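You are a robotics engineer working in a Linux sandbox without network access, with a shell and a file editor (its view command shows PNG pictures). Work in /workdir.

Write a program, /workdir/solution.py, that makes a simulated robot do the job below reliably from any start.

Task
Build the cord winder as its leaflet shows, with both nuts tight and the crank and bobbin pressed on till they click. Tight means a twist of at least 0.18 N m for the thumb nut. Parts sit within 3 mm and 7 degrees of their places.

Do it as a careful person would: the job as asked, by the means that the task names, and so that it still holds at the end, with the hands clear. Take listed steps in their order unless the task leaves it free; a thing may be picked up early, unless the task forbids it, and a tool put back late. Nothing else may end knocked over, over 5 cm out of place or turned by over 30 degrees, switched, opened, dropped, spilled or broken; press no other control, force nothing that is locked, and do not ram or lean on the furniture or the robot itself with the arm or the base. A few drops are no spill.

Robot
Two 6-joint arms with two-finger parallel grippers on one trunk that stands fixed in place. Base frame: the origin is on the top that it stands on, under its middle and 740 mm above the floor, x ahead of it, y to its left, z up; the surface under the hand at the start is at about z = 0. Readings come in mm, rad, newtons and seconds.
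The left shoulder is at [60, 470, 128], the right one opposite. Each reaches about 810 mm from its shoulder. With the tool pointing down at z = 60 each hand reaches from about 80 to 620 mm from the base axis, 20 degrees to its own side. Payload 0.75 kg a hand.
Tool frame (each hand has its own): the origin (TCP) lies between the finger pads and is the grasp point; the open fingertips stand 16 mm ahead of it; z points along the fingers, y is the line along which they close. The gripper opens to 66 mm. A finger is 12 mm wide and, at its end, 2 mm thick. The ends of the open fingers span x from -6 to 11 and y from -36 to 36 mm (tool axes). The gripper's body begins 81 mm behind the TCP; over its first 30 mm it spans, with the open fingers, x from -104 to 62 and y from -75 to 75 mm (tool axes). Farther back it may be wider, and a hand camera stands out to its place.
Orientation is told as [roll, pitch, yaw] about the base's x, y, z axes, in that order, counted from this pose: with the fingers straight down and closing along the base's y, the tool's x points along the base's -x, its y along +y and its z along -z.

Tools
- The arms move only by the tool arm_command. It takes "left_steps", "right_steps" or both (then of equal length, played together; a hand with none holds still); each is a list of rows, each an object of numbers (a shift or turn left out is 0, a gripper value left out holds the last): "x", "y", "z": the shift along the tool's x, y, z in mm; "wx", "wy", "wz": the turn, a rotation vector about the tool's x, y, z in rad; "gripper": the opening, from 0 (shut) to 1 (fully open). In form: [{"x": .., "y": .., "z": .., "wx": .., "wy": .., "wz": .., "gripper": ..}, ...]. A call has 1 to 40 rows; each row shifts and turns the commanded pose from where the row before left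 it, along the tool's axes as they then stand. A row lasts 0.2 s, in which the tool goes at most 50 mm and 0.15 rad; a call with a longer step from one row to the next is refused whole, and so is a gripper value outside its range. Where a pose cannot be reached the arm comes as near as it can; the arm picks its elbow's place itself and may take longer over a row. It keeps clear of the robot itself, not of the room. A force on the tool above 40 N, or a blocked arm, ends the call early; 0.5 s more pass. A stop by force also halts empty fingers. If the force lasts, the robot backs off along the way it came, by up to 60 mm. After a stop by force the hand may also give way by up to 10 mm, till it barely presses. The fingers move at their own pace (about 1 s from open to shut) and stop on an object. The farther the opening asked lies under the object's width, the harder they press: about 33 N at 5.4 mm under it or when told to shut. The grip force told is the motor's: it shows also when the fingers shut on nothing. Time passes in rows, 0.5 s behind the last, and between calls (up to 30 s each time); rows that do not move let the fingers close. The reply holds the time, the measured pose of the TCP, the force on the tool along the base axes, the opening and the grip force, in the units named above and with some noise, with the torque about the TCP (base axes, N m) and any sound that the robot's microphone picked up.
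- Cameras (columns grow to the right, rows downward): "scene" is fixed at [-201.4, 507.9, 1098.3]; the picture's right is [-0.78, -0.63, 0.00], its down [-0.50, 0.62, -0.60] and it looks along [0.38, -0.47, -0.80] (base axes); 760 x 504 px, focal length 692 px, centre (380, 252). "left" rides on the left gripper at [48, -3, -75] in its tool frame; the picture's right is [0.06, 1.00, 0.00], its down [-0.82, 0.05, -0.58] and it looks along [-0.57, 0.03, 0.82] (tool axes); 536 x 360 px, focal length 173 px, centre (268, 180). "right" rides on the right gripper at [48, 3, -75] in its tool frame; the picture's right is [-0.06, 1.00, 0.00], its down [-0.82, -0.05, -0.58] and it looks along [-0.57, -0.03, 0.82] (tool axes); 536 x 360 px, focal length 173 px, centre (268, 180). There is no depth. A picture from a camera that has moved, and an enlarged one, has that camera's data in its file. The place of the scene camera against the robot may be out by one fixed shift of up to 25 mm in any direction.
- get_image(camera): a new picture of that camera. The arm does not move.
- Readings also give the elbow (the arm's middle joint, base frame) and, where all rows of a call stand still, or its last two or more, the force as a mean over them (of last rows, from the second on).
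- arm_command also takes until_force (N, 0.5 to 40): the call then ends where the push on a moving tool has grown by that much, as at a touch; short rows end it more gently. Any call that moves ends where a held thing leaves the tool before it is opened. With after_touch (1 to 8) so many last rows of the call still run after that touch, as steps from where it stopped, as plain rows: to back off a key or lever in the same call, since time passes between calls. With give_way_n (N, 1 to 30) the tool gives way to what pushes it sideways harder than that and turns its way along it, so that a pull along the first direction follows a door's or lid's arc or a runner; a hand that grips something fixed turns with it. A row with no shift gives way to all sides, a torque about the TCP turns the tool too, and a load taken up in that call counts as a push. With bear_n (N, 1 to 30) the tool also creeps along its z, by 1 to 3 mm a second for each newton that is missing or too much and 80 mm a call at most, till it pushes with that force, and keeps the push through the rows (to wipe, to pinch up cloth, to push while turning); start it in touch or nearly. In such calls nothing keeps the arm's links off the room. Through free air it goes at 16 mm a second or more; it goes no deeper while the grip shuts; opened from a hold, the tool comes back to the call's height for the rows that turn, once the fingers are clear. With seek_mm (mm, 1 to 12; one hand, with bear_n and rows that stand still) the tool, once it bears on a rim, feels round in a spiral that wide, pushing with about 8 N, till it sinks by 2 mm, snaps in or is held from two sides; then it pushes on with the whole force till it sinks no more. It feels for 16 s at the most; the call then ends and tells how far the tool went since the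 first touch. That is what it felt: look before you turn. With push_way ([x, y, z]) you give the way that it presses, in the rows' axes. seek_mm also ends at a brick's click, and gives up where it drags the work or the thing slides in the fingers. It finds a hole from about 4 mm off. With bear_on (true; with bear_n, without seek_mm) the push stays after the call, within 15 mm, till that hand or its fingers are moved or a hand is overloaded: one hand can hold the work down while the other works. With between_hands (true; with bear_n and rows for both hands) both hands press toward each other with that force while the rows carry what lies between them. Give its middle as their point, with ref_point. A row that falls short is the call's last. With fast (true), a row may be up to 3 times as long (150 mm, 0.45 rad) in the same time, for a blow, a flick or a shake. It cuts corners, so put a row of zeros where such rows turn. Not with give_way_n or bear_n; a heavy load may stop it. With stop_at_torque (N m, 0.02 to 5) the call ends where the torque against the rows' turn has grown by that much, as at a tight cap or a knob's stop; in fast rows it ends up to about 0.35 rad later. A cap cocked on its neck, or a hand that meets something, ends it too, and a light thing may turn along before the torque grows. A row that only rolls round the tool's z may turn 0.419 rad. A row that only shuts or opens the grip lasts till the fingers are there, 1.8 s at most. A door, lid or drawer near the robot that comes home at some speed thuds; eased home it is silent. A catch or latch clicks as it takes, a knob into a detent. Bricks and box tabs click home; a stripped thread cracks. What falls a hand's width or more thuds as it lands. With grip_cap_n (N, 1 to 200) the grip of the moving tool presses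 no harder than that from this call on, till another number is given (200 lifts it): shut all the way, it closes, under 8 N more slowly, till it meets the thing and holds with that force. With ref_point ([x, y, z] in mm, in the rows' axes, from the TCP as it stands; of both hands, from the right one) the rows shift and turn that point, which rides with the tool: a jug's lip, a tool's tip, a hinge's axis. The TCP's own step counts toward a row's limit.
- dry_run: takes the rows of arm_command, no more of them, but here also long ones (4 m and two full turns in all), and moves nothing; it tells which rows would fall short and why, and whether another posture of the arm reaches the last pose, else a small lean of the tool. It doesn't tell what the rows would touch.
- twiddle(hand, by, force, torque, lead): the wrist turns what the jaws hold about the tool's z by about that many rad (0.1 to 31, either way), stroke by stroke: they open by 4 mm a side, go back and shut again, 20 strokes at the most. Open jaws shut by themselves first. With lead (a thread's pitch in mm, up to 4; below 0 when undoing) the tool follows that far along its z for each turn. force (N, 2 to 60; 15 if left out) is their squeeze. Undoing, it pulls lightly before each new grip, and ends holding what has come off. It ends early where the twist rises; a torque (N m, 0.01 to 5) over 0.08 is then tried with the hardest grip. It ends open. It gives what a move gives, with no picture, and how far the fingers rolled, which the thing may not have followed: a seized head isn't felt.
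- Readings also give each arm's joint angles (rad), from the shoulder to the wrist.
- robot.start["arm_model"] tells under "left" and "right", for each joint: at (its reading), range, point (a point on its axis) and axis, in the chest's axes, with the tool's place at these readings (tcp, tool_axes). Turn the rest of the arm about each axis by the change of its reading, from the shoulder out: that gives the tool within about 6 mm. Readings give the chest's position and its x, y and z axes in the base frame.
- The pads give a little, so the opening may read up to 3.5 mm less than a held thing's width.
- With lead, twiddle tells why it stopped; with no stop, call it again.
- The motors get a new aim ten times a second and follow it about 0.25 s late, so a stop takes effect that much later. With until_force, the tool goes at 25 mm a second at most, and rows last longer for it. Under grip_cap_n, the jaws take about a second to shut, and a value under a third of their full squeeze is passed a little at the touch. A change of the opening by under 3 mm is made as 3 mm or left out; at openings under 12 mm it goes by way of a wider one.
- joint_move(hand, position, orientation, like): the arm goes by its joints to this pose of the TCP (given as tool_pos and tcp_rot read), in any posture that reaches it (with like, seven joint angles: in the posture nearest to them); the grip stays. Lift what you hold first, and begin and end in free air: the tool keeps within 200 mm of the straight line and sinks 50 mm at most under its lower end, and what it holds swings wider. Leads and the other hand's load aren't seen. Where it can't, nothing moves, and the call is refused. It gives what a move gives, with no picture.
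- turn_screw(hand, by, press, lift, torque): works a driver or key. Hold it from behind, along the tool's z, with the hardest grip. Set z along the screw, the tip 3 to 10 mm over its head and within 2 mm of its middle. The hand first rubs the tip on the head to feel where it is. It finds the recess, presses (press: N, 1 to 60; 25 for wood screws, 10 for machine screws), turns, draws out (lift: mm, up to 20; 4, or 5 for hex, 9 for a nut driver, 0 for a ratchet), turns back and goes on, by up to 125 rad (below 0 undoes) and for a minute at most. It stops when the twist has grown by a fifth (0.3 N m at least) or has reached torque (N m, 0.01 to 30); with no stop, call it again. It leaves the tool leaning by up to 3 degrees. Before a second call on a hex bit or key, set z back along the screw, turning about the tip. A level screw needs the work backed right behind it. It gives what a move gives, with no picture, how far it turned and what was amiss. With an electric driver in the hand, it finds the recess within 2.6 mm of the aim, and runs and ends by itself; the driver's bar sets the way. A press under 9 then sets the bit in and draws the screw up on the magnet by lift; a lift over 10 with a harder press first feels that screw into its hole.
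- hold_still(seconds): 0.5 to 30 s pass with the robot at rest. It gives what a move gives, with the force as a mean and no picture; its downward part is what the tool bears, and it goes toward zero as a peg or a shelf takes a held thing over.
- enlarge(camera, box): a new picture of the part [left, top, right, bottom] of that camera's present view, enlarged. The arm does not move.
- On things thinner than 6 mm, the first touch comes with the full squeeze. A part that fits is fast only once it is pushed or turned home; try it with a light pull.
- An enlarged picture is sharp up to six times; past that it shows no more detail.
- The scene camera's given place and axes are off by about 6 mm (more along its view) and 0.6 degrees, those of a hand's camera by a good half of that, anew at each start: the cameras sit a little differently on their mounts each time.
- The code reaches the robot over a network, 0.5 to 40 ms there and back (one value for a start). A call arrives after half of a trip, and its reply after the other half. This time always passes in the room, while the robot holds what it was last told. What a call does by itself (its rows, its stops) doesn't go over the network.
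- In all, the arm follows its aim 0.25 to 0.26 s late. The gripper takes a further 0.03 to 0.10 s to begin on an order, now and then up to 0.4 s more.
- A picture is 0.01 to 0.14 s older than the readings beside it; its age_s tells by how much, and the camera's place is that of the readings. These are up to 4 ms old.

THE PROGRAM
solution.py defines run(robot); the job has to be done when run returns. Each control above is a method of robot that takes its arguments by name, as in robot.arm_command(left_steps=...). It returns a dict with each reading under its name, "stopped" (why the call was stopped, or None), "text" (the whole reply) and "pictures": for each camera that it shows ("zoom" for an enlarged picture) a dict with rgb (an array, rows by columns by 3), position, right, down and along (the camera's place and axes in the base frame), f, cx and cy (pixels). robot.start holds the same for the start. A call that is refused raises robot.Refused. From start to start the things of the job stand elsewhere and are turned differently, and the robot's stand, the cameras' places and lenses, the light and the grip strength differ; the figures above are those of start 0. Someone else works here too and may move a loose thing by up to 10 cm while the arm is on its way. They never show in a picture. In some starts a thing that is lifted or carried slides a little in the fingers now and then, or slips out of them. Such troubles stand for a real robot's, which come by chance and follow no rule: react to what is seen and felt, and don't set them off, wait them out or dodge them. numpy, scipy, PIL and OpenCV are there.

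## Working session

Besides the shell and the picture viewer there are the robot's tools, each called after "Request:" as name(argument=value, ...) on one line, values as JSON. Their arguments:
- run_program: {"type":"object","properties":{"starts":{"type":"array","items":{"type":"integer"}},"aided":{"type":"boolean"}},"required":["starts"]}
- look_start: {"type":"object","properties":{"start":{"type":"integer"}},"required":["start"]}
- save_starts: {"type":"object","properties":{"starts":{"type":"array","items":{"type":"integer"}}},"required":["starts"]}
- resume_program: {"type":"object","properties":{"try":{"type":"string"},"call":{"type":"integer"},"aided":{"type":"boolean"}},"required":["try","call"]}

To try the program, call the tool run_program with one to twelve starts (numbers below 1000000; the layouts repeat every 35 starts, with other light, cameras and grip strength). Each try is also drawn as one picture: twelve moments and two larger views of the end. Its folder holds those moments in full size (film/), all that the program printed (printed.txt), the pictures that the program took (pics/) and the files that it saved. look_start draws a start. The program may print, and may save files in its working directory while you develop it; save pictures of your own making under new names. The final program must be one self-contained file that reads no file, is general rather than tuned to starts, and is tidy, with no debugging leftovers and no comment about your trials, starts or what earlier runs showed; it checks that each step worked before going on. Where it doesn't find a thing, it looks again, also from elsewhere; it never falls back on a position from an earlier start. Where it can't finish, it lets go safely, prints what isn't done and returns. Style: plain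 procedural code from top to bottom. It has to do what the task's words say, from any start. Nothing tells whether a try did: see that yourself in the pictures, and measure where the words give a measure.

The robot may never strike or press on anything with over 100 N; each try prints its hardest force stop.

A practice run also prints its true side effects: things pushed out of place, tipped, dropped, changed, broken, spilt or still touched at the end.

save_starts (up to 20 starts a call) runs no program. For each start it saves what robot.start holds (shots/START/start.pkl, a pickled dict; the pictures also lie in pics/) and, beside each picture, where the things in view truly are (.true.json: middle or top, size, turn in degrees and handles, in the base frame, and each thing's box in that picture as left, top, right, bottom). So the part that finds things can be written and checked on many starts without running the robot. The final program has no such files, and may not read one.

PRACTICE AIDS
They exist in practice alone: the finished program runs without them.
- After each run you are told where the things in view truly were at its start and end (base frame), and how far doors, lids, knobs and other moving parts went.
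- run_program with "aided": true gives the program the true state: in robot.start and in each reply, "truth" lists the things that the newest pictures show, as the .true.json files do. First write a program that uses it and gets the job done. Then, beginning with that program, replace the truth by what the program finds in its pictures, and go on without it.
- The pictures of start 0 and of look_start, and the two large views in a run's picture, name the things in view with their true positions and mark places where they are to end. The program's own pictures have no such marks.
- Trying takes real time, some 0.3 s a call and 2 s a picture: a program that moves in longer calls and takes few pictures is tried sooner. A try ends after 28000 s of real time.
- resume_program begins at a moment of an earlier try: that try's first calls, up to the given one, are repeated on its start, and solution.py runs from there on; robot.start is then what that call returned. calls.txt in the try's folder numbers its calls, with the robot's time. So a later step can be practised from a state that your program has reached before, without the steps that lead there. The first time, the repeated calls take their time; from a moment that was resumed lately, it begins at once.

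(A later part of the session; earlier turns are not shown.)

```bash
cd /workdir && cat src/50*.py src/55*.py
```

```text
# ---------------------------------------------------------------- the board, and the arms' own errors

FINGER_VIEWS = [(178, 150, 268, 210), (268, 150, 358, 210), (178, 150, 357, 270)]
SURVEY = dict(right=(-500, -380, -260, -140, -40), left=(330, 210, 90))


def fit_mount(arm, tiles):
    """The camera's place on the hand from the outline of the open fingers, and how well edges bear it out."""
    wedges = [solid(FINGERS[side][0]['points'] + [0, side * tiles[0]['opening'] / 2, 0], 'finger') for side in (1, -1)]
    views = [dict(tile, camera=arm['mount'], fingers=[]) for tile in tiles]
    results = []
    for shift in np.vstack([np.zeros(3), 4 * np.eye(3), -4 * np.eye(3)]):
        frame, support, _ = fit(wedges, pose(*shift), views, [], [6, 6, 6, 0.005, 0.005, 0.005], (8, 5, 3, 1.5, 0.8), 2.0)
        results.append((support.mean(), inv(frame) @ arm['mount']))
    return max(results, key=lambda result: result[0])


def spot_board(tiles):
    """The rough pose of the board, by its colour and size; which end is which stays open."""
    wood, _ = top_view(tiles, lambda tile: painted(tile, 'wood'), BOARD_TOP - 4)
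    frame, contrast = rectangle(wood, 280, 124, 30, np.radians(np.arange(0, 180, 3)))
    return frame if contrast > 0.3 else None


def fit_board(tiles, guess, screens, reaches, spread=(20, 20, 20, 0.08, 0.08, 0.1)):
    """The board's pose, and how well the edges bear out its slab and its pins."""
    frame = guess
    if len(reaches) > 3:
        frame = fit(SLAB, guess, tiles, screens, spread, reaches[:-3], 3.0)[0]
    frame, support, owner = fit(BOARD, frame, tiles, screens, spread, reaches[-3:], 1.5)
    slab, pins = support[owner == 0], support[owner > 0]
    return frame, slab.sum() / (len(slab) + 10), pins.sum() / (len(pins) + 10)


def fit_errors(arms, sightings, board):
    """Adjusts the errors of both arms, their cameras' places and the board's pose to sightings of the board."""
    each = np.r_[0.015, 0.015, 0.015, 0.04, 0.04, 0.04, 0.01, 0.01, 0.005, 0.008, 0.008, [0.4] * 3, [0.003] * 3]
    scale = np.r_[each, each, 30, 30, 0.1]

    def apply(scaled):
        values = scaled * scale
        for arm, own in zip(arms.values(), values[:-3].reshape(2, -1)):
            arm['errors'], arm['mount'] = own[:11], pose(*own[11:]) @ arm['finger_mount']
        return board @ pose(values[-3], values[-2], rz=values[-1])

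    def misfit(scaled):
        frame = apply(scaled)
        return np.array([numbers(inv(frame) @ true_chain(arms[hand], q)[0] @ arms[hand]['mount'] @ seen)
                         for hand, q, seen in sightings]) / [0.4, 0.4, 0.5, 0.004, 0.003, 0.002]

    def tempered(scaled):
        residual = misfit(scaled)
        return np.r_[(residual / (1 + (residual ** 2).mean(1, keepdims=True) / 4) ** 0.35).ravel(), scaled]

    result = least_squares(tempered, np.zeros(len(scale)), max_nfev=15).x
    return apply(result), np.sqrt((misfit(result) ** 2).mean(1))


def survey(job):
    """Wide pictures of the whole table from both hands, a list for each place that they were taken from."""
    views = []
    for hand, stations in SURVEY.items():
        arm = take_turn(job, hand)
        for y in stations:
            travel(job, arm, pose(310, y, 200, rz=-np.sign(arm['shoulder'][1]) * PI / 2) @ DOWN, FULL_OPENING)
            views.append(snap(arm, WIDE))
            if 'finger_mount' not in arm or arm['mount_support'] < 0.8:
                support, mount = fit_mount(arm, snap(arm, FINGER_VIEWS))
                if support > arm.get('mount_support', 0):
                    arm.update(mount_support=support, finger_mount=mount, mount=mount)
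    return views


def refresh(job, views):
    """All pictures of some views, placed by the newest calibration."""
    return [posed(tile, job['arms'][tile['hand']]) for view in views for tile in view]


def board_view(job, arm, roll, bearing, height):
    """A pose that shows the board from above and aside, with the hand rolled by this much; or None."""
    middle = job['board'][:3, 3]
    inward = (arm['shoulder'] - middle) * (1, 1, 0) / norm((arm['shoulder'] - middle)[:2])
    for back in range(0, 320, 20):
        eye = middle + inward * back + 60 * np.array([np.cos(bearing), np.sin(bearing), 0]) + (0, 0, height)
        lean = 0.55 * np.cross((0, 0, -1), (middle - eye) / norm(middle - eye))
        rotation = turn(lean) @ turn((0, 0, np.arctan2(-inward[1], -inward[0]) + roll)) @ DOWN[:3, :3]
        goal = placed(rotation, eye - rotation @ arm['mount'][:3, 3])
        if stretch(arm, goal) < 565 and reachable(arm, goal) is not None and headroom(job, arm, goal) > 15:
            return goal
    return None


def sight_board(job, tiles):
    """Fits the board to one view, both ways round. Returns the two fits, or None."""
    guesses = [job['board']]
    spotted = spot_board(tiles)
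    if spotted is not None:
        guesses.append(spotted @ pose(rz=PI * (spotted[:3, 0] @ job['board'][:3, 0] < 0)))
    fits = []
    for guess in guesses:
        one = fit_board(tiles, guess, [], (20, 12, 7, 4, 2, 1))
        fits.append((one, fit_board(tiles, one[0] @ pose(rz=PI), [], (2, 1))))
    best = max(fits, key=lambda both: max(slab + pins for _, slab, pins in both))
    return best if max(slab for _, slab, _ in best) > 0.55 else None


def calibrate(job):
    """Learns each arm's errors, and the board's pose, from views of the board with the hand rolled all round."""
    sighted = []
    for hand in ('left', 'right'):
        arm, count = take_turn(job, hand), 0
        for number, roll in enumerate((-2.6, -1.5, -0.5, 0.5, 1.5, 2.6, 2.0, 1.0, 0.0, -1.0, -2.0)):
            goal = board_view(job, arm, roll, 2.4 * number, 215 + 50 * (number % 2))
            if goal is None or count == 6:
                continue
            travel(job, arm, goal)
            tiles = snap(arm, WIDE)
            both = sight_board(job, tiles)
            if both:
                sighted.append([(pins, (hand, arm['q'], inv(tiles[0]['camera']) @ frame)) for frame, _, pins in both])
                way = int(np.argmax([sum(both[side][0] for both in sighted) for side in (0, 1)]))
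                sightings = [both[way][1] for both in sighted if both[way][0] > 0.5] or [sighted[-1][way][1]]
                board, misfit = fit_errors(job['arms'], sightings, job['board'] @ pose(rz=PI * way))
                job['board'] = board @ pose(rz=PI * way)
                count = sum(seen[0] == hand and error < 2 for seen, error in zip(sightings, misfit))
        if count < 3:
            raise RuntimeError('the %s hand does not make out the base' % hand)
    job['board'] = fit_errors(job['arms'], [seen for seen, error in zip(sightings, misfit) if error < 2], board)[0]


# ---------------------------------------------------------------- finding the parts

def assembled(job):
    """The parts that are on the board already, as (solids, pose) things."""
    return [thing(part, job['board']) for part in job['built']]


def support_under(job, point):
    return BOARD_TOP if (abs(moved(inv(job['board']), point)[:2]) < (140, 62)).all() else 0.0


def resting_poses(kind):
    """The ways in which a part can rest on a level top, with its middle over the origin."""
    points = corners(kind['solids'])
    for roll in [0] + kind['rolls']:
        for yaw in np.arange(24 if roll % 180 or kind['period'] > PI else 1) * PI / 12:
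            frame = pose(rz=yaw) @ pose(rx=np.radians(roll))
            centre = moved(frame, (points.min(0) + points.max(0)) / 2)
            yield pose(-centre[0], -centre[1], -moved(frame, points)[:, 2].min()) @ frame


def coloured(job, tile, kind):
    """The pixels that have a part's colours and don't belong to what is built."""
    if 'taken' not in tile:
        tile['taken'] = tinted(tile)['hidden'] | (grown(stencil(tile, assembled(job)), int(tile['f'] / 120)) > 0)
    mask = np.max([painted(tile, paint) for paint in kind['paints']], axis=0) * ~tile['taken']
    return cv2.morphologyEx(mask, cv2.MORPH_OPEN, np.ones((2, 2), np.uint8))


def expected(tile, kind, frame):
    """The pixels that would have a part's colours if it lay there. A bush's flank is bright only when it faces up."""
    return stencil(tile, [(kind['solids'], frame)], kind['paints'] + ['flank'] * int(tilt(frame) > 0.5)) * ~tile['taken']


def centroid(mask):
    sums = cv2.moments(mask, True)
    return np.array([sums['m10'], sums['m01']]) / max(sums['m00'], 1) + 0.5


def laid_on(job, tile, kind, blob):
    """The resting poses of a part that cover a blob best, shifted onto it."""
    results, spot = [], centroid(blob)
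    for frame in resting_poses(kind):
        height = moved(frame, corners(kind['solids']))[:, 2].max() / 2
        floor = support_under(job, on_level(tile, spot, BOARD_TOP + height)[0])
        aim = on_level(tile, spot, floor + height)[0]
        frame = pose(aim[0], aim[1], floor) @ frame
        for _ in range(5):
            shape = expected(tile, kind, frame)
            shift = aim - on_level(tile, centroid(shape), aim[2])[0]
            if not shape.any() or norm(shift) < 1:
                break
            frame = pose(*shift) @ frame
        results.append((np.count_nonzero(shape & blob) / max(np.count_nonzero(shape | blob), 1), frame))
        ratio = np.count_nonzero(blob) / max(np.count_nonzero(shape), 1)
        if len(results) == 1 and (not 0.25 < ratio < 2.8 or results[0][0] > 0.85):
            break
    results.sort(key=lambda result: -result[0] - 0.2 * (tilt(result[1]) < 0.1 and kind['period'] <= PI))
    return [frame for overlap, frame in results[:4] if overlap > max(0.3, results[0][0] - 0.15)]


def agreement(kind, frame, tiles, masks):
    """How well the colours of all the pictures that show a place agree with a part's lying there."""
    both = either = 0.0
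    for tile, mask in zip(tiles, masks):
        spot, distance = pixels(tile, frame[:3, 3]), norm(frame[:3, 3] - tile['camera'][:3, 3])
        if (abs(spot - (WIDTH / 2, HEIGHT / 2)) < (WIDTH, HEIGHT)).all() and distance < 480:
            shape = expected(tile, kind, frame)
            near = mask * grown(shape, int(6 * tile['f'] / distance))
            both, either = both + np.count_nonzero(shape & near), either + np.count_nonzero(shape | near)
    return both / (either + 40)


def fit_part(kind, guess, tiles, screens, spread, reach, about=None):
    """A part's pose from its edges, and how well they bear it out."""
    reaches = [reach / 1.8 ** k for k in range(6) if reach / 1.8 ** k > 0.9] + [0.6]
    frame, support, _ = fit(kind['solids'], guess, tiles, screens, spread, reaches, 0.6, about)
    return frame, support.sum() / (len(support) + 15)


def fit_resting(job, name, guesses, tiles, reach, turns):
    """The best fit of a loose part from some guesses, each with some turns about its axis."""
    kind, fits = KINDS[name], []
    for guess in guesses:
        screens = assembled(job) + [(BOARD, job['board'])] * int(support_under(job, guess[:3, 3]) == 0)
        lying = tilt(guess) > 0.1
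        spread = [5, 5, 1.5] + [0.1 if lying else 0.012] * 2 + [0.15]
        for k in range(turns if 0 < kind['period'] <= PI else 1):
            turned = guess @ pose(rz=k * kind['period'] / turns)
            frame, support = fit_part(kind, turned, tiles, screens, spread, reach, pose(*middle(dict(kind=name, pose=guess))))
            fits.append((frame, support - 0.1 * (lying and name != 'crank')))
        if max(support for _, support in fits) > 0.78:
            break
    return max(fits, key=lambda result: result[1])


def spot_cover(job, views):
    """The sighting of the cover, if there is one: by its tint, and then by its edges and holes."""
    tint, _ = top_view([tile for view in views for tile in view], glassy, 16)
    frame, contrast = rectangle(tint, 218, 40, 15, np.radians(np.arange(0, 180, 2)))
    if contrast < 0.1:
        return []
    tiles = min(views, key=lambda view: norm(view[0]['tool'][:3, 3] - frame[:3, 3]))
    guesses = [frame @ pose(x, 0, z, rz=yaw) for z in (12, 0) for x in (0, -12, 12, -24, 24) for yaw in (0, PI)]
    frame, support = fit_resting(job, 'cover', guesses, tiles, 7, 1)
    return [dict(kind='cover', pose=frame, score=0.9 + support, support=support)]


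def spot_parts(job, name, views):
    """Sightings of parts of one kind in some views, the surest first."""
    if name == 'cover':
        return spot_cover(job, views)
    tiles = [tile for view in views for tile in view]
    kind, found, blobs = KINDS[name], [], []
    masks = [coloured(job, tile, kind) for tile in tiles]
    for tile, mask in zip(tiles, masks):
        count, labels, stats, spots = cv2.connectedComponentsWithStats(grown(mask, max(1, int(tile['f'] / 200))))
        for index in range(1, count):
            point = on_level(tile, spots[index], 15)[0]
            distance = norm(point - tile['camera'][:3, 3])
            if 100 < stats[index, 4] * (distance / tile['f']) ** 2 < 9000 and distance < 440 and point[0] > 0:
                blobs.append((distance, point, tile, mask * (labels == index)))
    for _, point, tile, blob in sorted(blobs, key=lambda entry: entry[0]):
        if any(part['score'] > 1.35 and clearance(point[None], [thing(part)])[0] < 15 for part in found):
            continue
        guesses = laid_on(job, tile, kind, blob)
        if guesses and agreement(kind, guesses[0], tiles, masks) > 0.2:
            frame, support = fit_resting(job, name, guesses, next(view for view in views if any(t is tile for t in view)), 4, 3)
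            colours = agreement(kind, frame, tiles, masks)
            if support > 0.45 and colours > 0.25:
                found.append(dict(kind=name, pose=frame, score=support + colours, support=support))
    return distinct(found)


def distinct(parts):
    """The surest of all sightings that claim the same place."""
    kept = []
    for part in sorted(parts, key=lambda part: -part['score']):
        if all(clearance(middle(a)[None], [thing(b)])[0] > 9 for other in kept for a, b in ((part, other), (other, part))):
            kept.append(part)
    return kept


def take_stock(job, views):
    """Finds the loose parts in a survey, and charts everything else that stands on the table."""
    tiles = refresh(job, views)
    wanted = [step['kind'] for step in STEPS[len(job['built']):]]
    parts = distinct([part for name in dict.fromkeys(wanted) for part in spot_parts(job, name, views)])
    known = [(BOARD, job['board'])] + assembled(job) + [thing(part) for part in parts if part['kind'] != 'cover']
    for tile in tiles:
        tile['other'] = clutter(tile) & (grown(stencil(tile, known), 9) == 0)
    other, _ = top_view(tiles, lambda tile: tile['other'], 3)
    # Leaflets, walls and the robot are wide, and have less colour than the flat things that lie about.
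    dull, count = top_view(tiles, lambda tile: tile['other'] & (tile['strength'] < 0.5), 0)
    _, labels, stats, _ = cv2.connectedComponentsWithStats(grown(np.uint8((dull > 0.3) | (count < 0.02)), 1))
    wide = np.uint8((stats[labels, 2:4].min(2) * CELL > 60) & (labels > 0))
    tall = grown(1 - grown(1 - grown(wide, 14), 23), 8) > 0
    chart_room(job, tall)
    job['clutter'] = GRID[cv2.morphologyEx(np.uint8(other > 0.45), cv2.MORPH_OPEN, np.ones((2, 2), np.uint8)) > 0]
    job['loose'] = [part for part in parts if charted(job['room'], middle(part))[0] > -5]
```

```bash
cd /workdir && cat src/60*.py src/70*.py
```

```text
# ---------------------------------------------------------------- choosing how to take a part

PAD_X = 2.0
SPARE = 15.0
TIP_CORNERS = np.array([(x, 0, FINGER_TIP) for x in (-5, 9)], float)
SLAB_TOP = np.array([(x, y, BOARD_TOP - 4) for x in np.linspace(-140, 140, 41) for y in np.linspace(-62, 62, 19)])
PUSHED = ('nut', 'bobbin', 'crank')


def likely_parts(job):
    """The surest sightings: of each kind, as many as are still to be built in."""
    wanted, parts = [step['kind'] for step in STEPS[len(job['built']):]], []
    for part in sorted(job['loose'], key=lambda part: -part['score']):
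        if part['kind'] in wanted:
            wanted.remove(part['kind'])
            parts.append(part)
    return parts


def obstacles(job, part):
    """Points on all the low things that a hand has to stay clear of, but for this part."""
    things = [(BOARD[1:], job['board'])] + assembled(job) + [thing(other) for other in likely_parts(job) if other is not part]
    litter = job['clutter'][charted(job['room'], job['clutter']) > 0]
    if part is not None:
        litter = litter[clearance(np.c_[litter, np.full(len(litter), middle(part)[2])], [thing(part)]) > 9]
    points = np.vstack([moved(job['board'], SLAB_TOP), np.c_[litter, np.full(len(litter), 14.0)]]
                       + [moved(frame, corners(solids)) for solids, frame in things])
    return points[np.unique((points / 4).round(), axis=0, return_index=True)[1]]


def hindrance(job, arm, tool, width, points):
    """How bad a pose is for taking hold or letting go: 0 where there is plenty of room, infinite out of reach."""
    above = raised(tool, 25)
    q = reachable(arm, tool) if stretch(arm, above) < 580 and elbow_room(arm, above) > 17 else None
    if q is None:
        return np.inf
    near = points[norm(points - moved(tool, (0, 0, -80)), axis=1) < 200]
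    fingers = clearance(near, fingers_at(tool, width + SPARE)).min(initial=99)
    palm = clearance(near, [(PALM, tool)]).min(initial=99)
    joints = np.minimum(q - arm['range'][:, 0], arm['range'][:, 1] - q).min()
    shortfalls = np.array([(9 - fingers) / 3.5, (15 - palm) / 6, (20 - headroom(job, arm, tool)) / 14,
                           (stretch(arm, above) - 540) / 25, (0.45 - joints) / 0.14, (abs(q[3]) - 0.5) / 0.6])
    return (np.maximum(shortfalls, 0) ** 2).sum()


def grasps(job, part):
    """The ways to take a part: the tool's lean about the closing line, the width of the grip and the tool's pose."""
    kind, frame = KINDS[part['kind']], part['pose']
    yaws = np.arange(24) * PI / 12
    if tilt(frame) < 0.5:
        width, spot, bite, leans = kind['width'], (0, 0, kind['hold']), kind['bite'], (0, 0.2, 0.35, 0.5)
        if kind['period'] > PI:
            yaws = heading(frame) + np.array([0, PI])
    else:
        width, spot, bite, leans = kind['lying'][0], (kind['lying'][1], 0, kind['lying'][2]), 6, (0, 0.3, 0.45, 0.6, 0.75, 0.87)
        if tilt(frame) < 2.9:
            yaws = np.arctan2(frame[1, 2], frame[0, 2]) + np.array([0, PI])
    spot = moved(frame, spot)
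    for lean in sorted({side * lean for lean in leans for side in (1, -1)}):
        for yaw in yaws:
            tool = pose(*spot, rz=yaw) @ DOWN @ pose(ry=lean) @ pose(x=-PAD_X * (part['kind'] != 'nut'), z=bite - FINGER_TIP)
            floor = spot[2] - bite - 0.5 if tilt(frame) < 0.5 else moved(frame, corners(kind['solids']))[:, 2].min() + 1
            yield lean, width, raised(tool, max(0, max(floor, 0.8) - moved(tool, TIP_CORNERS)[:, 2].min()))


def meshing(job, name):
    """The turn on the board at which a gear's teeth fall between those of the gear before it."""
    before = job['built'][-1]
    own, other = KINDS[name]['period'], KINDS[before['kind']]['period']
    return PI + own / 2 - heading(before['pose']) * own / other


def seats(job, step):
    """All the poses on the board in which a part counts as rightly placed."""
    period = KINDS[step['kind']]['period']
    if step['kind'] in ('medium', 'small'):
        yaws = meshing(job, step['kind']) + np.arange(0, 2 * PI - 0.01, period)
    else:
        yaws = np.arange(0, 2 * PI - 0.01, period if step['keyed'] else PI / 12)
    return [step['seat'] @ pose(rz=yaw) for yaw in yaws]


def best_seat(job, arm, step, held, width, points):
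    """The cost and pose of the seat that suits a part as it is held."""
    options = []
    for seat in seats(job, step):
        tool = job['board'] @ seat @ inv(held)
        over = raised(tool, step['entry'] - seat[2, 3] + 8)
        options.append((hindrance(job, arm, tool, width, points) + max(0, stretch(arm, over) - 555) / 8
                        + (np.inf if stretch(arm, over) > 580 else 0), seat))
    return min(options, key=lambda option: option[0])


def free_spots(job, arm, step, radius, points):
    """Bare places on the table with their costs, least where the arm that can reach the part's seat takes it easily."""
    seat = raised(job['board'] @ step['seat'], 60) @ DOWN
    taker = min(job['arms'].values(), key=lambda other: stretch(other, seat))
    spots = GRID[::6, ::6].reshape(-1, 2)
    own, reach = (norm(spots - other['shoulder'][:2], axis=1) for other in (arm, taker))
    free, room = cKDTree(points[:, :2]).query(spots)[0] - radius, charted(job['room'], spots)
    costs = (np.clip((35 - free) / 12, 0, 9) ** 2 + np.clip((135 - room) / 30, 0, 9) ** 2
             + np.clip(abs(reach - 400) / 20 - 6, 0, 5) + np.clip(abs(own - 400) / 50 - 2, 0, 9))
    usable = np.flatnonzero((free > 14) & (room > 70) & (own < 650) & (spots[:, 0] > 90))
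    return [(costs[index], spots[index]) for index in usable[np.argsort(costs[usable])][:40]]


def righting(job, part, points):
    """The cost of taking up a lying part with the hand leaning toward its top, so that it can be stood up."""
    return min(hindrance(job, arm, tool, width, points) for arm in job['arms'].values()
               for lean, width, tool in grasps(job, part) if abs(lean) == 0.6 and tool[:3, 2] @ part['pose'][:3, 2] < 0)


def best_spot(job, arm, step, part, held, width, points, limit):
    """The cost and tool pose for setting a part down: upright if that can be, else on its side."""
    kind = KINDS[step['kind']]
    upright = np.arctan2(held[0, 2], -held[2, 2])
    shape = moved(held, corners(kind['solids']))
    sideways = 6 if tilt(part['pose']) > 2.4 else 13 + 30 * part.get('moves', 0)
    best = limit, None
    for extra, left in (0, 0), (1, kind['teeter']), (sideways, PI / 2):
        lean = upright - np.sign(upright) * left
        if extra > best[0] or abs(lean) > 0.88 or left > 0 and abs(upright) < 0.6:
            continue
        body = moved(DOWN @ pose(ry=lean), shape)
        centre = (body.min(0) + body.max(0)) / 2
        height = max(0.3 - body[:, 2].min(), 0.5 - moved(DOWN @ pose(ry=lean), TIP_CORNERS)[:, 2].min())
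        for cost, spot in free_spots(job, arm, step, norm(body[:, :2] - centre[:2], axis=1).max(), points):
            for yaw in np.arange(12) * PI / 6:
                tool = pose(*spot, height, rz=yaw) @ pose(-centre[0], -centre[1]) @ DOWN @ pose(ry=lean)
                total = extra + cost + 2 * abs(lean)
                if total < best[0]:
                    total += hindrance(job, arm, tool, width, points)
                if total < best[0] and left > 1:
                    total += righting(job, dict(part, pose=tool @ held), points)
                if total < best[0]:
                    best = total, tool
    return best


def plan(job, part, step):
    """The cost of taking a part, with the arm and the tool's pose for it and whether it can go straight to its seat."""
    points, standing = obstacles(job, part), tilt(part['pose']) < 0.5
    picks = [(hindrance(job, arm, tool, width, points) + abs(lean) * (6 if standing else 2), arm, lean, width, tool)
             for arm in job['arms'].values() for lean, width, tool in grasps(job, part)]
    best, tried = (200, None), set()
    for cost, arm, lean, width, tool in sorted(picks, key=lambda pick: pick[0]):
        if cost >= best[0]:
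            break
        held = inv(tool) @ part['pose']
        way = arm['hand'], lean, np.sign(held[0, 2]) * (not standing)
        if standing and (step['keyed'] or way not in tried) and (lean == 0 or step['kind'] not in PUSHED):
            total = cost + best_seat(job, arm, step, held, width, points)[0]
            if total < best[0]:
                best = total, (arm, tool, True)
        detour = 5 + 6 * part.get('moves', 0) * standing + 100 * (step['kind'] == 'cover')
        if way not in tried and cost + detour < best[0]:
            total, down = best_spot(job, arm, step, part, held, width, points, best[0] - cost - detour)
            if down is not None:
                best = cost + detour + total, (arm, tool, False)
        tried.add(way)
    return best


# ---------------------------------------------------------------- taking and setting down

def close_ups(arm, name, frame, margin):
    """Pictures that show a part at this pose as large as can be; the long cover takes three."""
    points = corners(KINDS[name]['solids'])
    sections = [np.clip(points, (x - 45, -99, -99), (x + 45, 99, 99)) for x in ((-66, 0, 66) if name == 'cover' else (5,))]
    return snap(arm, [box_around(arm, moved(frame, section), margin) for section in sections])


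def look_around(job):
    """Surveys the table anew."""
    take_stock(job, survey(job))


def choose(job, step):
    """The loose part that suits a step best, and the plan for taking it."""
    for _ in range(2):
        options = [(*plan(job, part, step), part) for part in likely_parts(job) if part['kind'] == step['kind']]
        options = [option for option in options if option[1] is not None]
        if options:
            _, way, part = min(options, key=lambda option: option[0] + 30 * max(0, 1.3 - option[2]['score']))
            return part, way
        look_around(job)
    raise RuntimeError('no %s is found where a hand can get at it' % step['name'])


def find_again(job, arm, part):
    """Looks at a loose part from above and brings the stock up to date. Returns the part if it lies as expected."""
    found = []
    for wide in (False, True):
        tiles = snap(arm, WIDE) if wide else close_ups(arm, part['kind'], part['pose'], 14)
        found = [seen for seen in spot_parts(job, part['kind'], [tiles]) if seen['support'] > 0.55]
        if found:
            break
    job['loose'] = distinct([other for other in job['loose'] if other is not part] + found)
    for seen in job['loose']:
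        if any(seen is other for other in found) and norm(middle(seen) - middle(part)) < 45:
            seen['moves'] = part.get('moves', 0)
            axes = [0, 2] if KINDS[part['kind']]['period'] > PI else [2]
            if norm(middle(seen) - middle(part)) < 9 and (seen['pose'][:3, axes] * part['pose'][:3, axes]).sum(0).min() > 0.97:
                return seen
    return None


def like_grasp(job, part, tool):
    """The width and the tool's pose of the grasp that is most like a planned one."""
    _, width, tool = min(grasps(job, part), key=lambda grasp: norm(grasp[2][:3, :3] - tool[:3, :3]))
    return width, tool


def rise(job, arm):
    """Lifts the tool straight up till it and its load are clear of the work."""
    tool = tool_pose(arm)
    for height in tool[2, 3] + 25, job['top'] + hang(arm, tool) + 12:
        goal = lifted(arm, tool, height)
        if goal is not None and goal[2, 3] > tool_pose(arm)[2, 3] + 4:
            slide(arm, goal)


def sight_load(arm, spread=(2, 0.4, 2, 0.01, 0.06, 0.02)):
    """Measures how the part sits in the fingers. Returns the pictures."""
    load = arm['load']
    if abs(arm['opening'] - load['opening']) > 4:
        raise RuntimeError('the %s has slipped from the fingers' % load['kind'])
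    tiles = close_ups(arm, load['kind'], tool_pose(arm) @ load['pose'], 8)
    tool = tiles[0]['tool']
    for reach in 2.5, 7:
        frame, support = fit_part(KINDS[load['kind']], tool @ load['pose'], tiles, [], np.array(spread) * reach / 2.5, reach,
                                  tool @ pose(PAD_X, 0, 10))
        if support > 0.6:
            load['pose'] = inv(tool) @ frame
            return tiles
    raise RuntimeError('the %s does not sit in the fingers as it should' % load['kind'])


def grip(job, arm, part, tool):
    """Goes down round a part that lies under the hand, shuts the fingers on it and lifts it."""
    width, tool = like_grasp(job, part, tool)
    set_fingers(arm, width + SPARE)
    slide(arm, raised(tool, 9), calm=True)
    frame, support = fit_resting(job, part['kind'], [part['pose']], close_ups(arm, part['kind'], part['pose'], 8), 3, 1)
    if support < 0.5:
        raise RuntimeError('the %s is not between the fingers' % part['kind'])
    part['pose'] = frame
    _, tool = like_grasp(job, part, tool)
    poise(arm, tool, 5, 1.2, TIP_CORNERS)
    dip(arm, tool[2, 3], 3)
    held = inv(tool_pose(arm)) @ part['pose']
    set_fingers(arm, 0)
    if not width - 6 < arm['opening'] < width + 3:
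        raise RuntimeError('the fingers have missed the %s' % part['kind'])
    job['loose'] = [other for other in job['loose'] if other is not part]
    arm['load'] = dict(part, pose=pose(y=(inv(tool) @ part['pose'] - held)[1, 3]) @ held, opening=arm['opening'], lay=part)
    rise(job, arm)
    sight_load(arm, (2, 0.6, 2, 0.02, 0.06, 0.05))


def take(job, step):
    """Picks up a part for a step. Returns the arm, and whether the part can go straight to its seat."""
    for _ in range(6):
        part, (arm, tool, direct) = choose(job, step)
        take_turn(job, arm['hand'])
        travel(job, arm, lifted(arm, tool, job['top'] + 26), FULL_OPENING)
        part = find_again(job, arm, part)
        if part is not None:
            grip(job, arm, part, tool)
            return arm, direct
    raise RuntimeError('the %s is not where it was seen' % step['name'])


def let_go(job, arm):
    """Opens the fingers just clear of the part, and lifts them away."""
    relax(arm)
    set_fingers(arm, arm['opening'] + SPARE)
    arm['load'] = None
    rise(job, arm)


def set_down(job, arm, step):
    """Puts the held part on a bare place of the table, from where it is easier to build in."""
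    load = arm['load']
    _, tool = best_spot(job, arm, step, load['lay'], load['pose'], arm['opening'], obstacles(job, None), 500)
    if tool is None:
        raise RuntimeError('there is no room to set the %s down' % step['name'])
    travel(job, arm, raised(tool, 25))
    sight_load(arm)
    lowest = min(moved(frame, corners(solids))[:, 2].min() for solids, frame in [thing(load, tool)] + fingers_at(tool, 0))
    slide(arm, raised(tool, 5 - lowest), calm=True)
    dip(arm, tool[2, 3] - lowest - 1.5, 3)
    frame = tool_pose(arm) @ load['pose']
    if tilt(frame) < 0.9:
        frame = pose(frame[0, 3], frame[1, 3], rz=heading(frame))
    let_go(job, arm)
    job['loose'].append(dict(kind=load['kind'], pose=frame, score=1.5, moves=load.get('moves', 0) + 1))
```

```bash
cd /workdir && cat src/80*.py dev_hooks.py dev_which.py build.sh exp.py res.sh
```

```text
# ---------------------------------------------------------------- building

OFFSETS = [(0, 0), (0, 0), (0, 0)] + [(0.9 * np.cos(a), 0.9 * np.sin(a)) for a in np.arange(6) * 2.1 + np.arange(6) // 3]


def level(frame):
    return pose(frame[0, 3], frame[1, 3], rz=heading(frame))


def sight_base(job, arm):
    """Measures the board's pose afresh from a wide look."""
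    tiles = snap(arm, WIDE)
    screens = assembled(job) + ([thing(arm['load'], tiles[0]['tool'])] if arm['load'] else [])
    frame, slab, pins = fit_board(tiles, job['board'], screens, (5, 3, 1.5, 0.8), (3, 3, 0.05, 0.0005, 0.0005, 0.02))
    if slab < 0.5:
        raise RuntimeError('the base is not where it was')
    job['board'] = level(frame)
    return frame, slab, pins


def sight_pin(job, arm, step):
    """Shifts the board's pose to a close-up of the step's pin, or of all that the cover goes onto."""
    if step['pin'] is None:
        marks = BOARD[1:] + [solid(moved(part['pose'], piece['points']), piece['paint'])
                             for part in job['built'] for piece in KINDS[part['kind']]['solids']]
        tiles, screens = close_ups(arm, 'cover', raised(job['board'] @ step['seat'], -10), 12), []
        spread = (1.5, 1.5, 0.5, 0.002, 0.002, 0.004)
    else:
        x, y, radius, tip = step['pin']
        marks = [pin(x, y, radius, tip)] + rims(tip, radius - 0.75, x=x, y=y)
        tiles = snap(arm, [box_around(arm, moved(job['board'], [(x, y, tip)]), 0)])
        screens = [thing(arm['load'], tiles[0]['tool'])]
        screens += [(solids if tip < 80 else [piece for piece in solids if piece['paint'] != 'steel'], frame)
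                    for solids, frame in assembled(job)]
        spread = (1.5, 1.5, 0.01, 0.0001, 0.0001, 0.0001)
    frame, support, _ = fit(marks, job['board'], tiles, screens, spread, (3, 1.6, 0.9, 0.5), 0.4)
    support = support.sum() / (len(support) + 10)
    if support > 0.4:
        job['board'] = level(frame)
    return frame, support, marks, tiles


def tool_for(job, arm, seat, height):
    """The tool's pose that holds the load over its seat, with its foot at this height."""
    return job['board'] @ raised(seat, height - seat[2, 3]) @ inv(arm['load']['pose'])


def foot_height(arm, step):
    return moved(tool_pose(arm) @ arm['load']['pose'], step['bores'])[:, 2].max()


def over_seat(job, arm, seat, back=0.0):
    """The pose that holds the load over its seat, clear of the work, or so far back from there; None if out of reach."""
    tool = tool_for(job, arm, seat, seat[2, 3])
    ahead = tool[:3, 0] * (1, 1, 0) / norm(tool[:2, 0])
    return lifted(arm, pose(*(-back * ahead)) @ tool, job['top'] + hang(arm, tool) + 9)


def peek_pose(job, arm, step, seat):
    """A pose near the seat from which the camera looks past the load at the pin, as straight down as can be."""
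    best = np.inf, over_seat(job, arm, seat)
    for back in range(-20, 100, 10) if step['pin'] else ():
        tool = over_seat(job, arm, seat, back)
        if tool is not None and headroom(job, arm, tool) > 12:
            tip = moved(job['board'], (*step['pin'][:2], step['pin'][3]))
            view = dict(camera=tool @ arm['mount'], f=arm['f'], centre=np.array([WIDTH, HEIGHT]) / 2)
            ray = np.linspace(view['camera'][:3, 3], tip, 50)
            free = clearance(ray, [thing(arm['load'], tool)] + fingers_at(tool, arm['opening'])).min()
            if free > 6 and pixels(view, tip)[1] > 22 and norm((ray[0] - tip)[:2]) < best[0]:
                best = norm((ray[0] - tip)[:2]), tool
    return best[1]


def enter(job, arm, step):
    """Carries the held part to its pin and gets its bore over the tip. Returns the seat that it is bound for."""
    cost, seat = best_seat(job, arm, step, arm['load']['pose'], arm['opening'], obstacles(job, None))
    if cost > 150:
        raise RuntimeError('the place of the %s is out of reach' % step['name'])
    travel(job, arm, peek_pose(job, arm, step, seat))
    sight_base(job, arm)
    for count, offset in enumerate(OFFSETS):
        if count:
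            relax(arm)
            slide(arm, over_seat(job, arm, seat))
            slide(arm, peek_pose(job, arm, step, seat), calm=True)
        sight_load(arm)
        sight_pin(job, arm, step)
        slide(arm, over_seat(job, arm, seat), calm=step['pin'] is None)
        slide(arm, tool_for(job, arm, seat, step['entry'] + 7))
        sight_load(arm)
        between = (step['entry'] - step['last']) / 2
        goal = pose(*offset) @ tool_for(job, arm, seat, step['last'] + between - 1)
        poise(arm, goal, 5 + between, 0.5, moved(arm['load']['pose'], step['bores']))
        dip(arm, goal[2, 3] - between - 5, 2.5)
        if foot_height(arm, step) < step['last'] - 2.5:
            sight_load(arm)
            if foot_height(arm, step) < step['last'] - 2.5:
                return seat
    raise RuntimeError('the %s does not go onto its pin' % step['name'])


def lower(job, arm, step, seat):
    """Slides the held part down its pin to its seat, and rocks it where it catches."""
    catches = 0
    while foot_height(arm, step) > seat[2, 3] + 0.8:
        before = foot_height(arm, step)
        slide(arm, tool_for(job, arm, seat, max(before - 10, seat[2, 3] - 1.5)), pace=6)
        if foot_height(arm, step) > before - 1:
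            catches += 1
            if foot_height(arm, step) < seat[2, 3] + 2.5:
                break
            if catches > 3:
                raise RuntimeError('the %s catches on its way down' % step['name'])
            rock = np.eye(6)[5] * (0.12 if step['kind'] in ('medium', 'small') else 0) + 0.7 * SWAY
            drive(arm, swaying(arm['aim'], rock))


def seated(job, arm, step, seat):
    """Checks from above that a part sits in its place, and if so counts it as built."""
    kind = KINDS[step['kind']]
    tiles = close_ups(arm, step['kind'], job['board'] @ seat, 8)
    frame, support = fit_part(kind, job['board'] @ seat, tiles, assembled(job), (1, 1, 2, 0.03, 0.03, 0.1), 3)
    frame = inv(job['board']) @ frame
    if support < 0.45 or norm(moved(frame, step['bores']) - moved(seat, step['bores']), axis=1).max() > 2.8 or tilt(frame) > 0.1:
        return False
    job['built'].append(dict(kind=step['kind'], pose=pose(*seat[:3, 3], rz=heading(frame))))
    job['top'] = max(job['top'], moved(seat, corners(kind['solids']))[:, 2].max())
    return True


def build_in(job, arm, step):
    seat = enter(job, arm, step)
    lower(job, arm, step, seat)
    let_go(job, arm)
    if not seated(job, arm, step, seat):
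        raise RuntimeError('the %s does not sit in its place' % step['name'])


import pickle, time, os
from PIL import Image
np.set_printoptions(precision=2, suppress=True, linewidth=200)
def N(T): return numbers(T) * [1, 1, 1, 57.3, 57.3, 57.3]
def F(v): return '[' + ' '.join('%.1f' % x for x in np.ravel(v)) + ']'
def slim(tiles): return [{k: t[k] for k in ('rgb', 'f', 'centre', 'q', 'opening', 'hand', 'tool', 'camera')} for t in tiles]
def bare(job):
    return dict(job, arms={h: {k: v for k, v in a.items() if k not in ('robot', 'reply')} for h, a in job['arms'].items()})
DEV = dict(calls=0, t=0.0, log=None, n=0, job=None, shots=[], reply=None)


def L(*a):
    if DEV['log'] is None: DEV['log'] = open('log.txt', 'w')
    print('%d/%.0f' % (DEV['calls'], DEV['t']), *a, file=DEV['log'], flush=True)


class Counted:
    def __init__(self, robot): self._r = robot; self.start = robot.start; self.Refused = robot.Refused
    def __getattr__(self, name):
        f = getattr(self._r, name)
        def g(*a, **k):
            DEV['calls'] += 1
            r = f(*a, **k); DEV['t'] = r.get('t', DEV['t'])
            extra = [l for l in r['text'].split('\n') if not l.startswith(('t:', 'left_', 'right_', 'chest')) and l.strip() and 'joints allow' not in l]
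            if name not in ('enlarge', 'hold_still') and extra: L('   >>', name, ' | '.join(extra)[:400])
            if r.get('truth'): DEV['truth'] = r['truth']
            return r
        return g


def _wrap(name, after, before=None):
    f = globals()[name]
    def g(*a, **k):
        t0 = time.process_time(); s = before(*a, **k) if before else None
        try: r = f(*a, **k)
        except RuntimeError as e:
            if not getattr(e, 'seen', 0): L('!!', name, e); e.seen = 1; keep('err')
            raise
        DEV['s'] = s; after(r, time.process_time() - t0, *a, **k); return r
    globals()[name] = g


def keep(tag):
    for k, tiles in enumerate(DEV['shots'][-2:]):
        pickle.dump(dict(tiles=slim(tiles), job=bare(DEV['job'])), open('%s_%d_%d.pkl' % (tag, DEV['calls'], k), 'wb'))


def checkpoint(job, tag):
    pickle.dump(dict(job=bare(job), calls=DEV['calls'], fresh=1), open('ck_%s.pkl' % tag, 'wb')); L('checkpoint', tag)


def attach(robot, path):
    D = pickle.load(open(path, 'rb')); job = DEV['job'] = D['job']; DEV['calls'] = D.get('calls', 111); robot = Counted(robot)
    for a in job['arms'].values():
        a.setdefault('trim', np.zeros(6)); a['robot'] = robot; read(a, robot.hold_still(seconds=0.5))
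        if 'fresh' not in D: anchor(a)
    return job, D


def overlay(tiles, things, tag):
    ims = []
    for t in tiles:
        img = t['rgb'].copy()
        for solids, T in things:
            P, _, _ = outline(solids, T, t['camera'], t['fingers'], 1.2)
            for u in pixels(t, moved(T, P)):
                if 0 <= u[0] < WIDTH - 1 and 0 <= u[1] < HEIGHT - 1: img[int(u[1]):int(u[1]) + 2, int(u[0]):int(u[0]) + 2] = (0, 255, 0)
        ims.append(img)
    Image.fromarray(np.hstack(ims)).save('v%04d_%s.jpg' % (DEV['calls'], tag), quality=85)


def _snap(r, dt, *a): DEV['shots'] = DEV['shots'][-3:] + [r]
def _fit_part(r, dt, kind, guess, tiles, *a):
    DEV['fit'] = (kind, guess, tiles, r)
def _last(tag):
    kind, guess, tiles, (frame, support) = DEV['fit']; overlay(tiles, [(kind['solids'], frame)], tag)
    return 'sup %.2f d %s' % (support, F(gap(guess, frame) * [1, 1, 1, 57.3, 57.3, 57.3]))
_wrap('snap', _snap)
_wrap('fit_part', _fit_part)
_wrap('choose', lambda r, dt, job, step: L('choose', step['name'], F(middle(r[0])), 'score %.2f' % r[0]['score'], r[1][0]['hand'], 'lean %.0f' % (180 - 57.3 * tilt(r[1][1])), 'direct' if r[1][2] else 'relay', '%.0fs' % dt))
_wrap('find_again', lambda r, dt, job, arm, part: L(' find', r and (F(middle(r) - middle(part)), 'sup %.2f score %.2f' % (r['support'], r['score']))) or (r is None and keep('find')))
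_wrap('poise', lambda r, dt, *a: DEV.update(goal=a[1], probes=a[4]) or L('  poise miss %.2f calls %d' % (r, DEV['calls'] - DEV['s'])), lambda *a: DEV['calls'])
_wrap('dip', lambda r, dt, arm, *a: L('  dip left %.1f calls %d force %s' % (r, DEV['calls'] - DEV['s'], F(arm['force'])), 'off', F(DEV['goal'][:3, :3].T @ ((moved(tool_pose(arm), DEV['probes']) - moved(DEV['goal'], DEV['probes'])).mean(0) * (1, 1, 0)))[:-5] if 'goal' in DEV else ''), lambda *a: DEV['calls'])
_wrap('sight_load', lambda r, dt, arm, *a: L('  load', _last('load'), 'held', F(arm['load']['pose'][:3, 3]), 'open %.1f' % arm['opening']))
_wrap('sight_base', lambda r, dt, job, arm: L('  base', 'slab %.2f pins %.2f' % r[1:], 'd', F(N(inv(DEV['s']) @ r[0]))) or overlay(DEV['shots'][-1], [(BOARD, r[0])], 'board'), lambda job, *a: job['board'])
_wrap('sight_pin', lambda r, dt, job, arm, step: L('  pin sup %.2f' % r[1], 'd', F(N(inv(DEV['s'] @ step['seat']) @ r[0] @ step['seat']))) or overlay(r[3], [(r[2], r[0])], 'pin'), lambda job, *a: job['board'])
_wrap('lower', lambda r, dt, job, arm, step, seat: L('  lowered to %.1f calls %d force %s' % (foot_height(arm, step) - seat[2, 3], DEV['calls'] - DEV['s'], F(arm['force']))), lambda *a: DEV['calls'])
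_wrap('seated', lambda r, dt, job, arm, step, seat: L(' seated', r, _last('seated')) or (r or keep('seated')))
_wrap('take_stock', lambda r, dt, job, views: L('stock %.0fs' % dt, ' '.join('%s%s%.2f%s' % (p['kind'], F(middle(p)[:2]), p['score'], '*' * int(tilt(p['pose']) > 0.5)) for p in job['loose'])))


def _entered(seat, dt, job, arm, step):
    tool = tool_pose(arm); f = tool @ arm['load']['pose']; b = job['board']
    d = (moved(f, step['bores']) - moved(b @ seat, step['bores'])) * (1, 1, 0)
    L('  entered', step['kind'], arm['hand'], 'off', F((d @ tool[:3, :3])[:, :2]), 'tilt %.1f' % (57.3 * tilt(f)))
_wrap('enter', _entered)
_wrap('set_fingers', lambda r, dt, arm, o: o == 0 and L('  shut to %.1f force %.1f' % (arm['opening'], arm['reply'][arm['hand'] + '_grip_force'])))
STARTS={0: [287.9, 8.6, 214.6, 321.1, -430.4, 241.6], 1: [396.4, 469.6, 276.4, 257.6, -378.2, 281.6], 2: [288.5, 8.3, 214.6, 350.0, -276.4, 262.9], 3: [397.0, 470.7, 279.6, 348.8, -396.5, 284.9], 4: [395.9, 469.4, 203.7, 320.6, -306.5, 344.7], 5: [288.4, 9.8, 213.8, 383.7, -285.0, 248.5], 6: [347.7, 59.6, 213.7, 291.3, -199.7, 277.0], 7: [395.9, 470.8, 203.8, 342.3, -335.2, 309.6], 8: [396.5, 469.5, 251.3, 352.3, -370.2, 256.8], 9: [395.3, 469.2, 203.0, 316.9, -394.4, 311.7], 10: [395.5, 470.5, 203.5, 286.1, -304.2, 318.8], 11: [395.2, 470.7, 203.2, 300.5, -291.0, 325.0], 12: [395.4, 469.4, 203.4, 288.6, -389.3, 311.1], 13: [288.6, -1.2, 214.0, 335.5, -419.3, 338.7], 14: [288.5, -4.1, 217.7, 275.2, -315.5, 337.5], 15: [395.7, 469.5, 203.5, 265.1, -324.0, 341.9], 16: [396.9, 469.4, 286.6, 355.4, -453.6, 292.3], 17: [344.2, 76.0, 214.3, 310.2, -280.8, 276.1], 18: [395.0, 469.0, 203.1, 285.4, -403.7, 345.4], 19: [397.2, 470.8, 286.9, 303.9, -413.9, 293.1]}
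def which(robot):
    v=np.array(robot.start["left_tool_pos"]+robot.start["right_tool_pos"]); return min(STARTS,key=lambda s:np.abs(v-STARTS[s]).sum())
#!/bin/bash
# build.sh            -> final solution.py
# build.sh exp.py     -> solution.py with dev helpers and an experiment appended
cd /workdir
cat src/*.py > lib.py
if [ -n "$1" ]; then cat lib.py dev_which.py dev_hooks.py "$1" > solution.py; else cp lib.py solution.py; fi
python3 -m py_compile solution.py


def run(robot):
    job, D = attach(robot, '/workdir/runs/016_start2/ck_463.pkl')
    job['board'] = level(job['board'])
    while len(job['built']) < 9:
        step = STEPS[len(job['built'])]
        arm, direct = take(job, step)
        if direct: build_in(job, arm, step)
        else: set_down(job, arm, step)
        checkpoint(job, str(DEV['calls']))
grep -E "RES|load|board|!!" $1/log.txt | cut -c1-200 | sed 's/^[0-9/]* *//' | awk '/^load/{l=$0; sub(/.*held/,"held",l); next} /^board/{b=$0; sub(/.* d /,"",b); next} {print "    ", l, b; print}'
```

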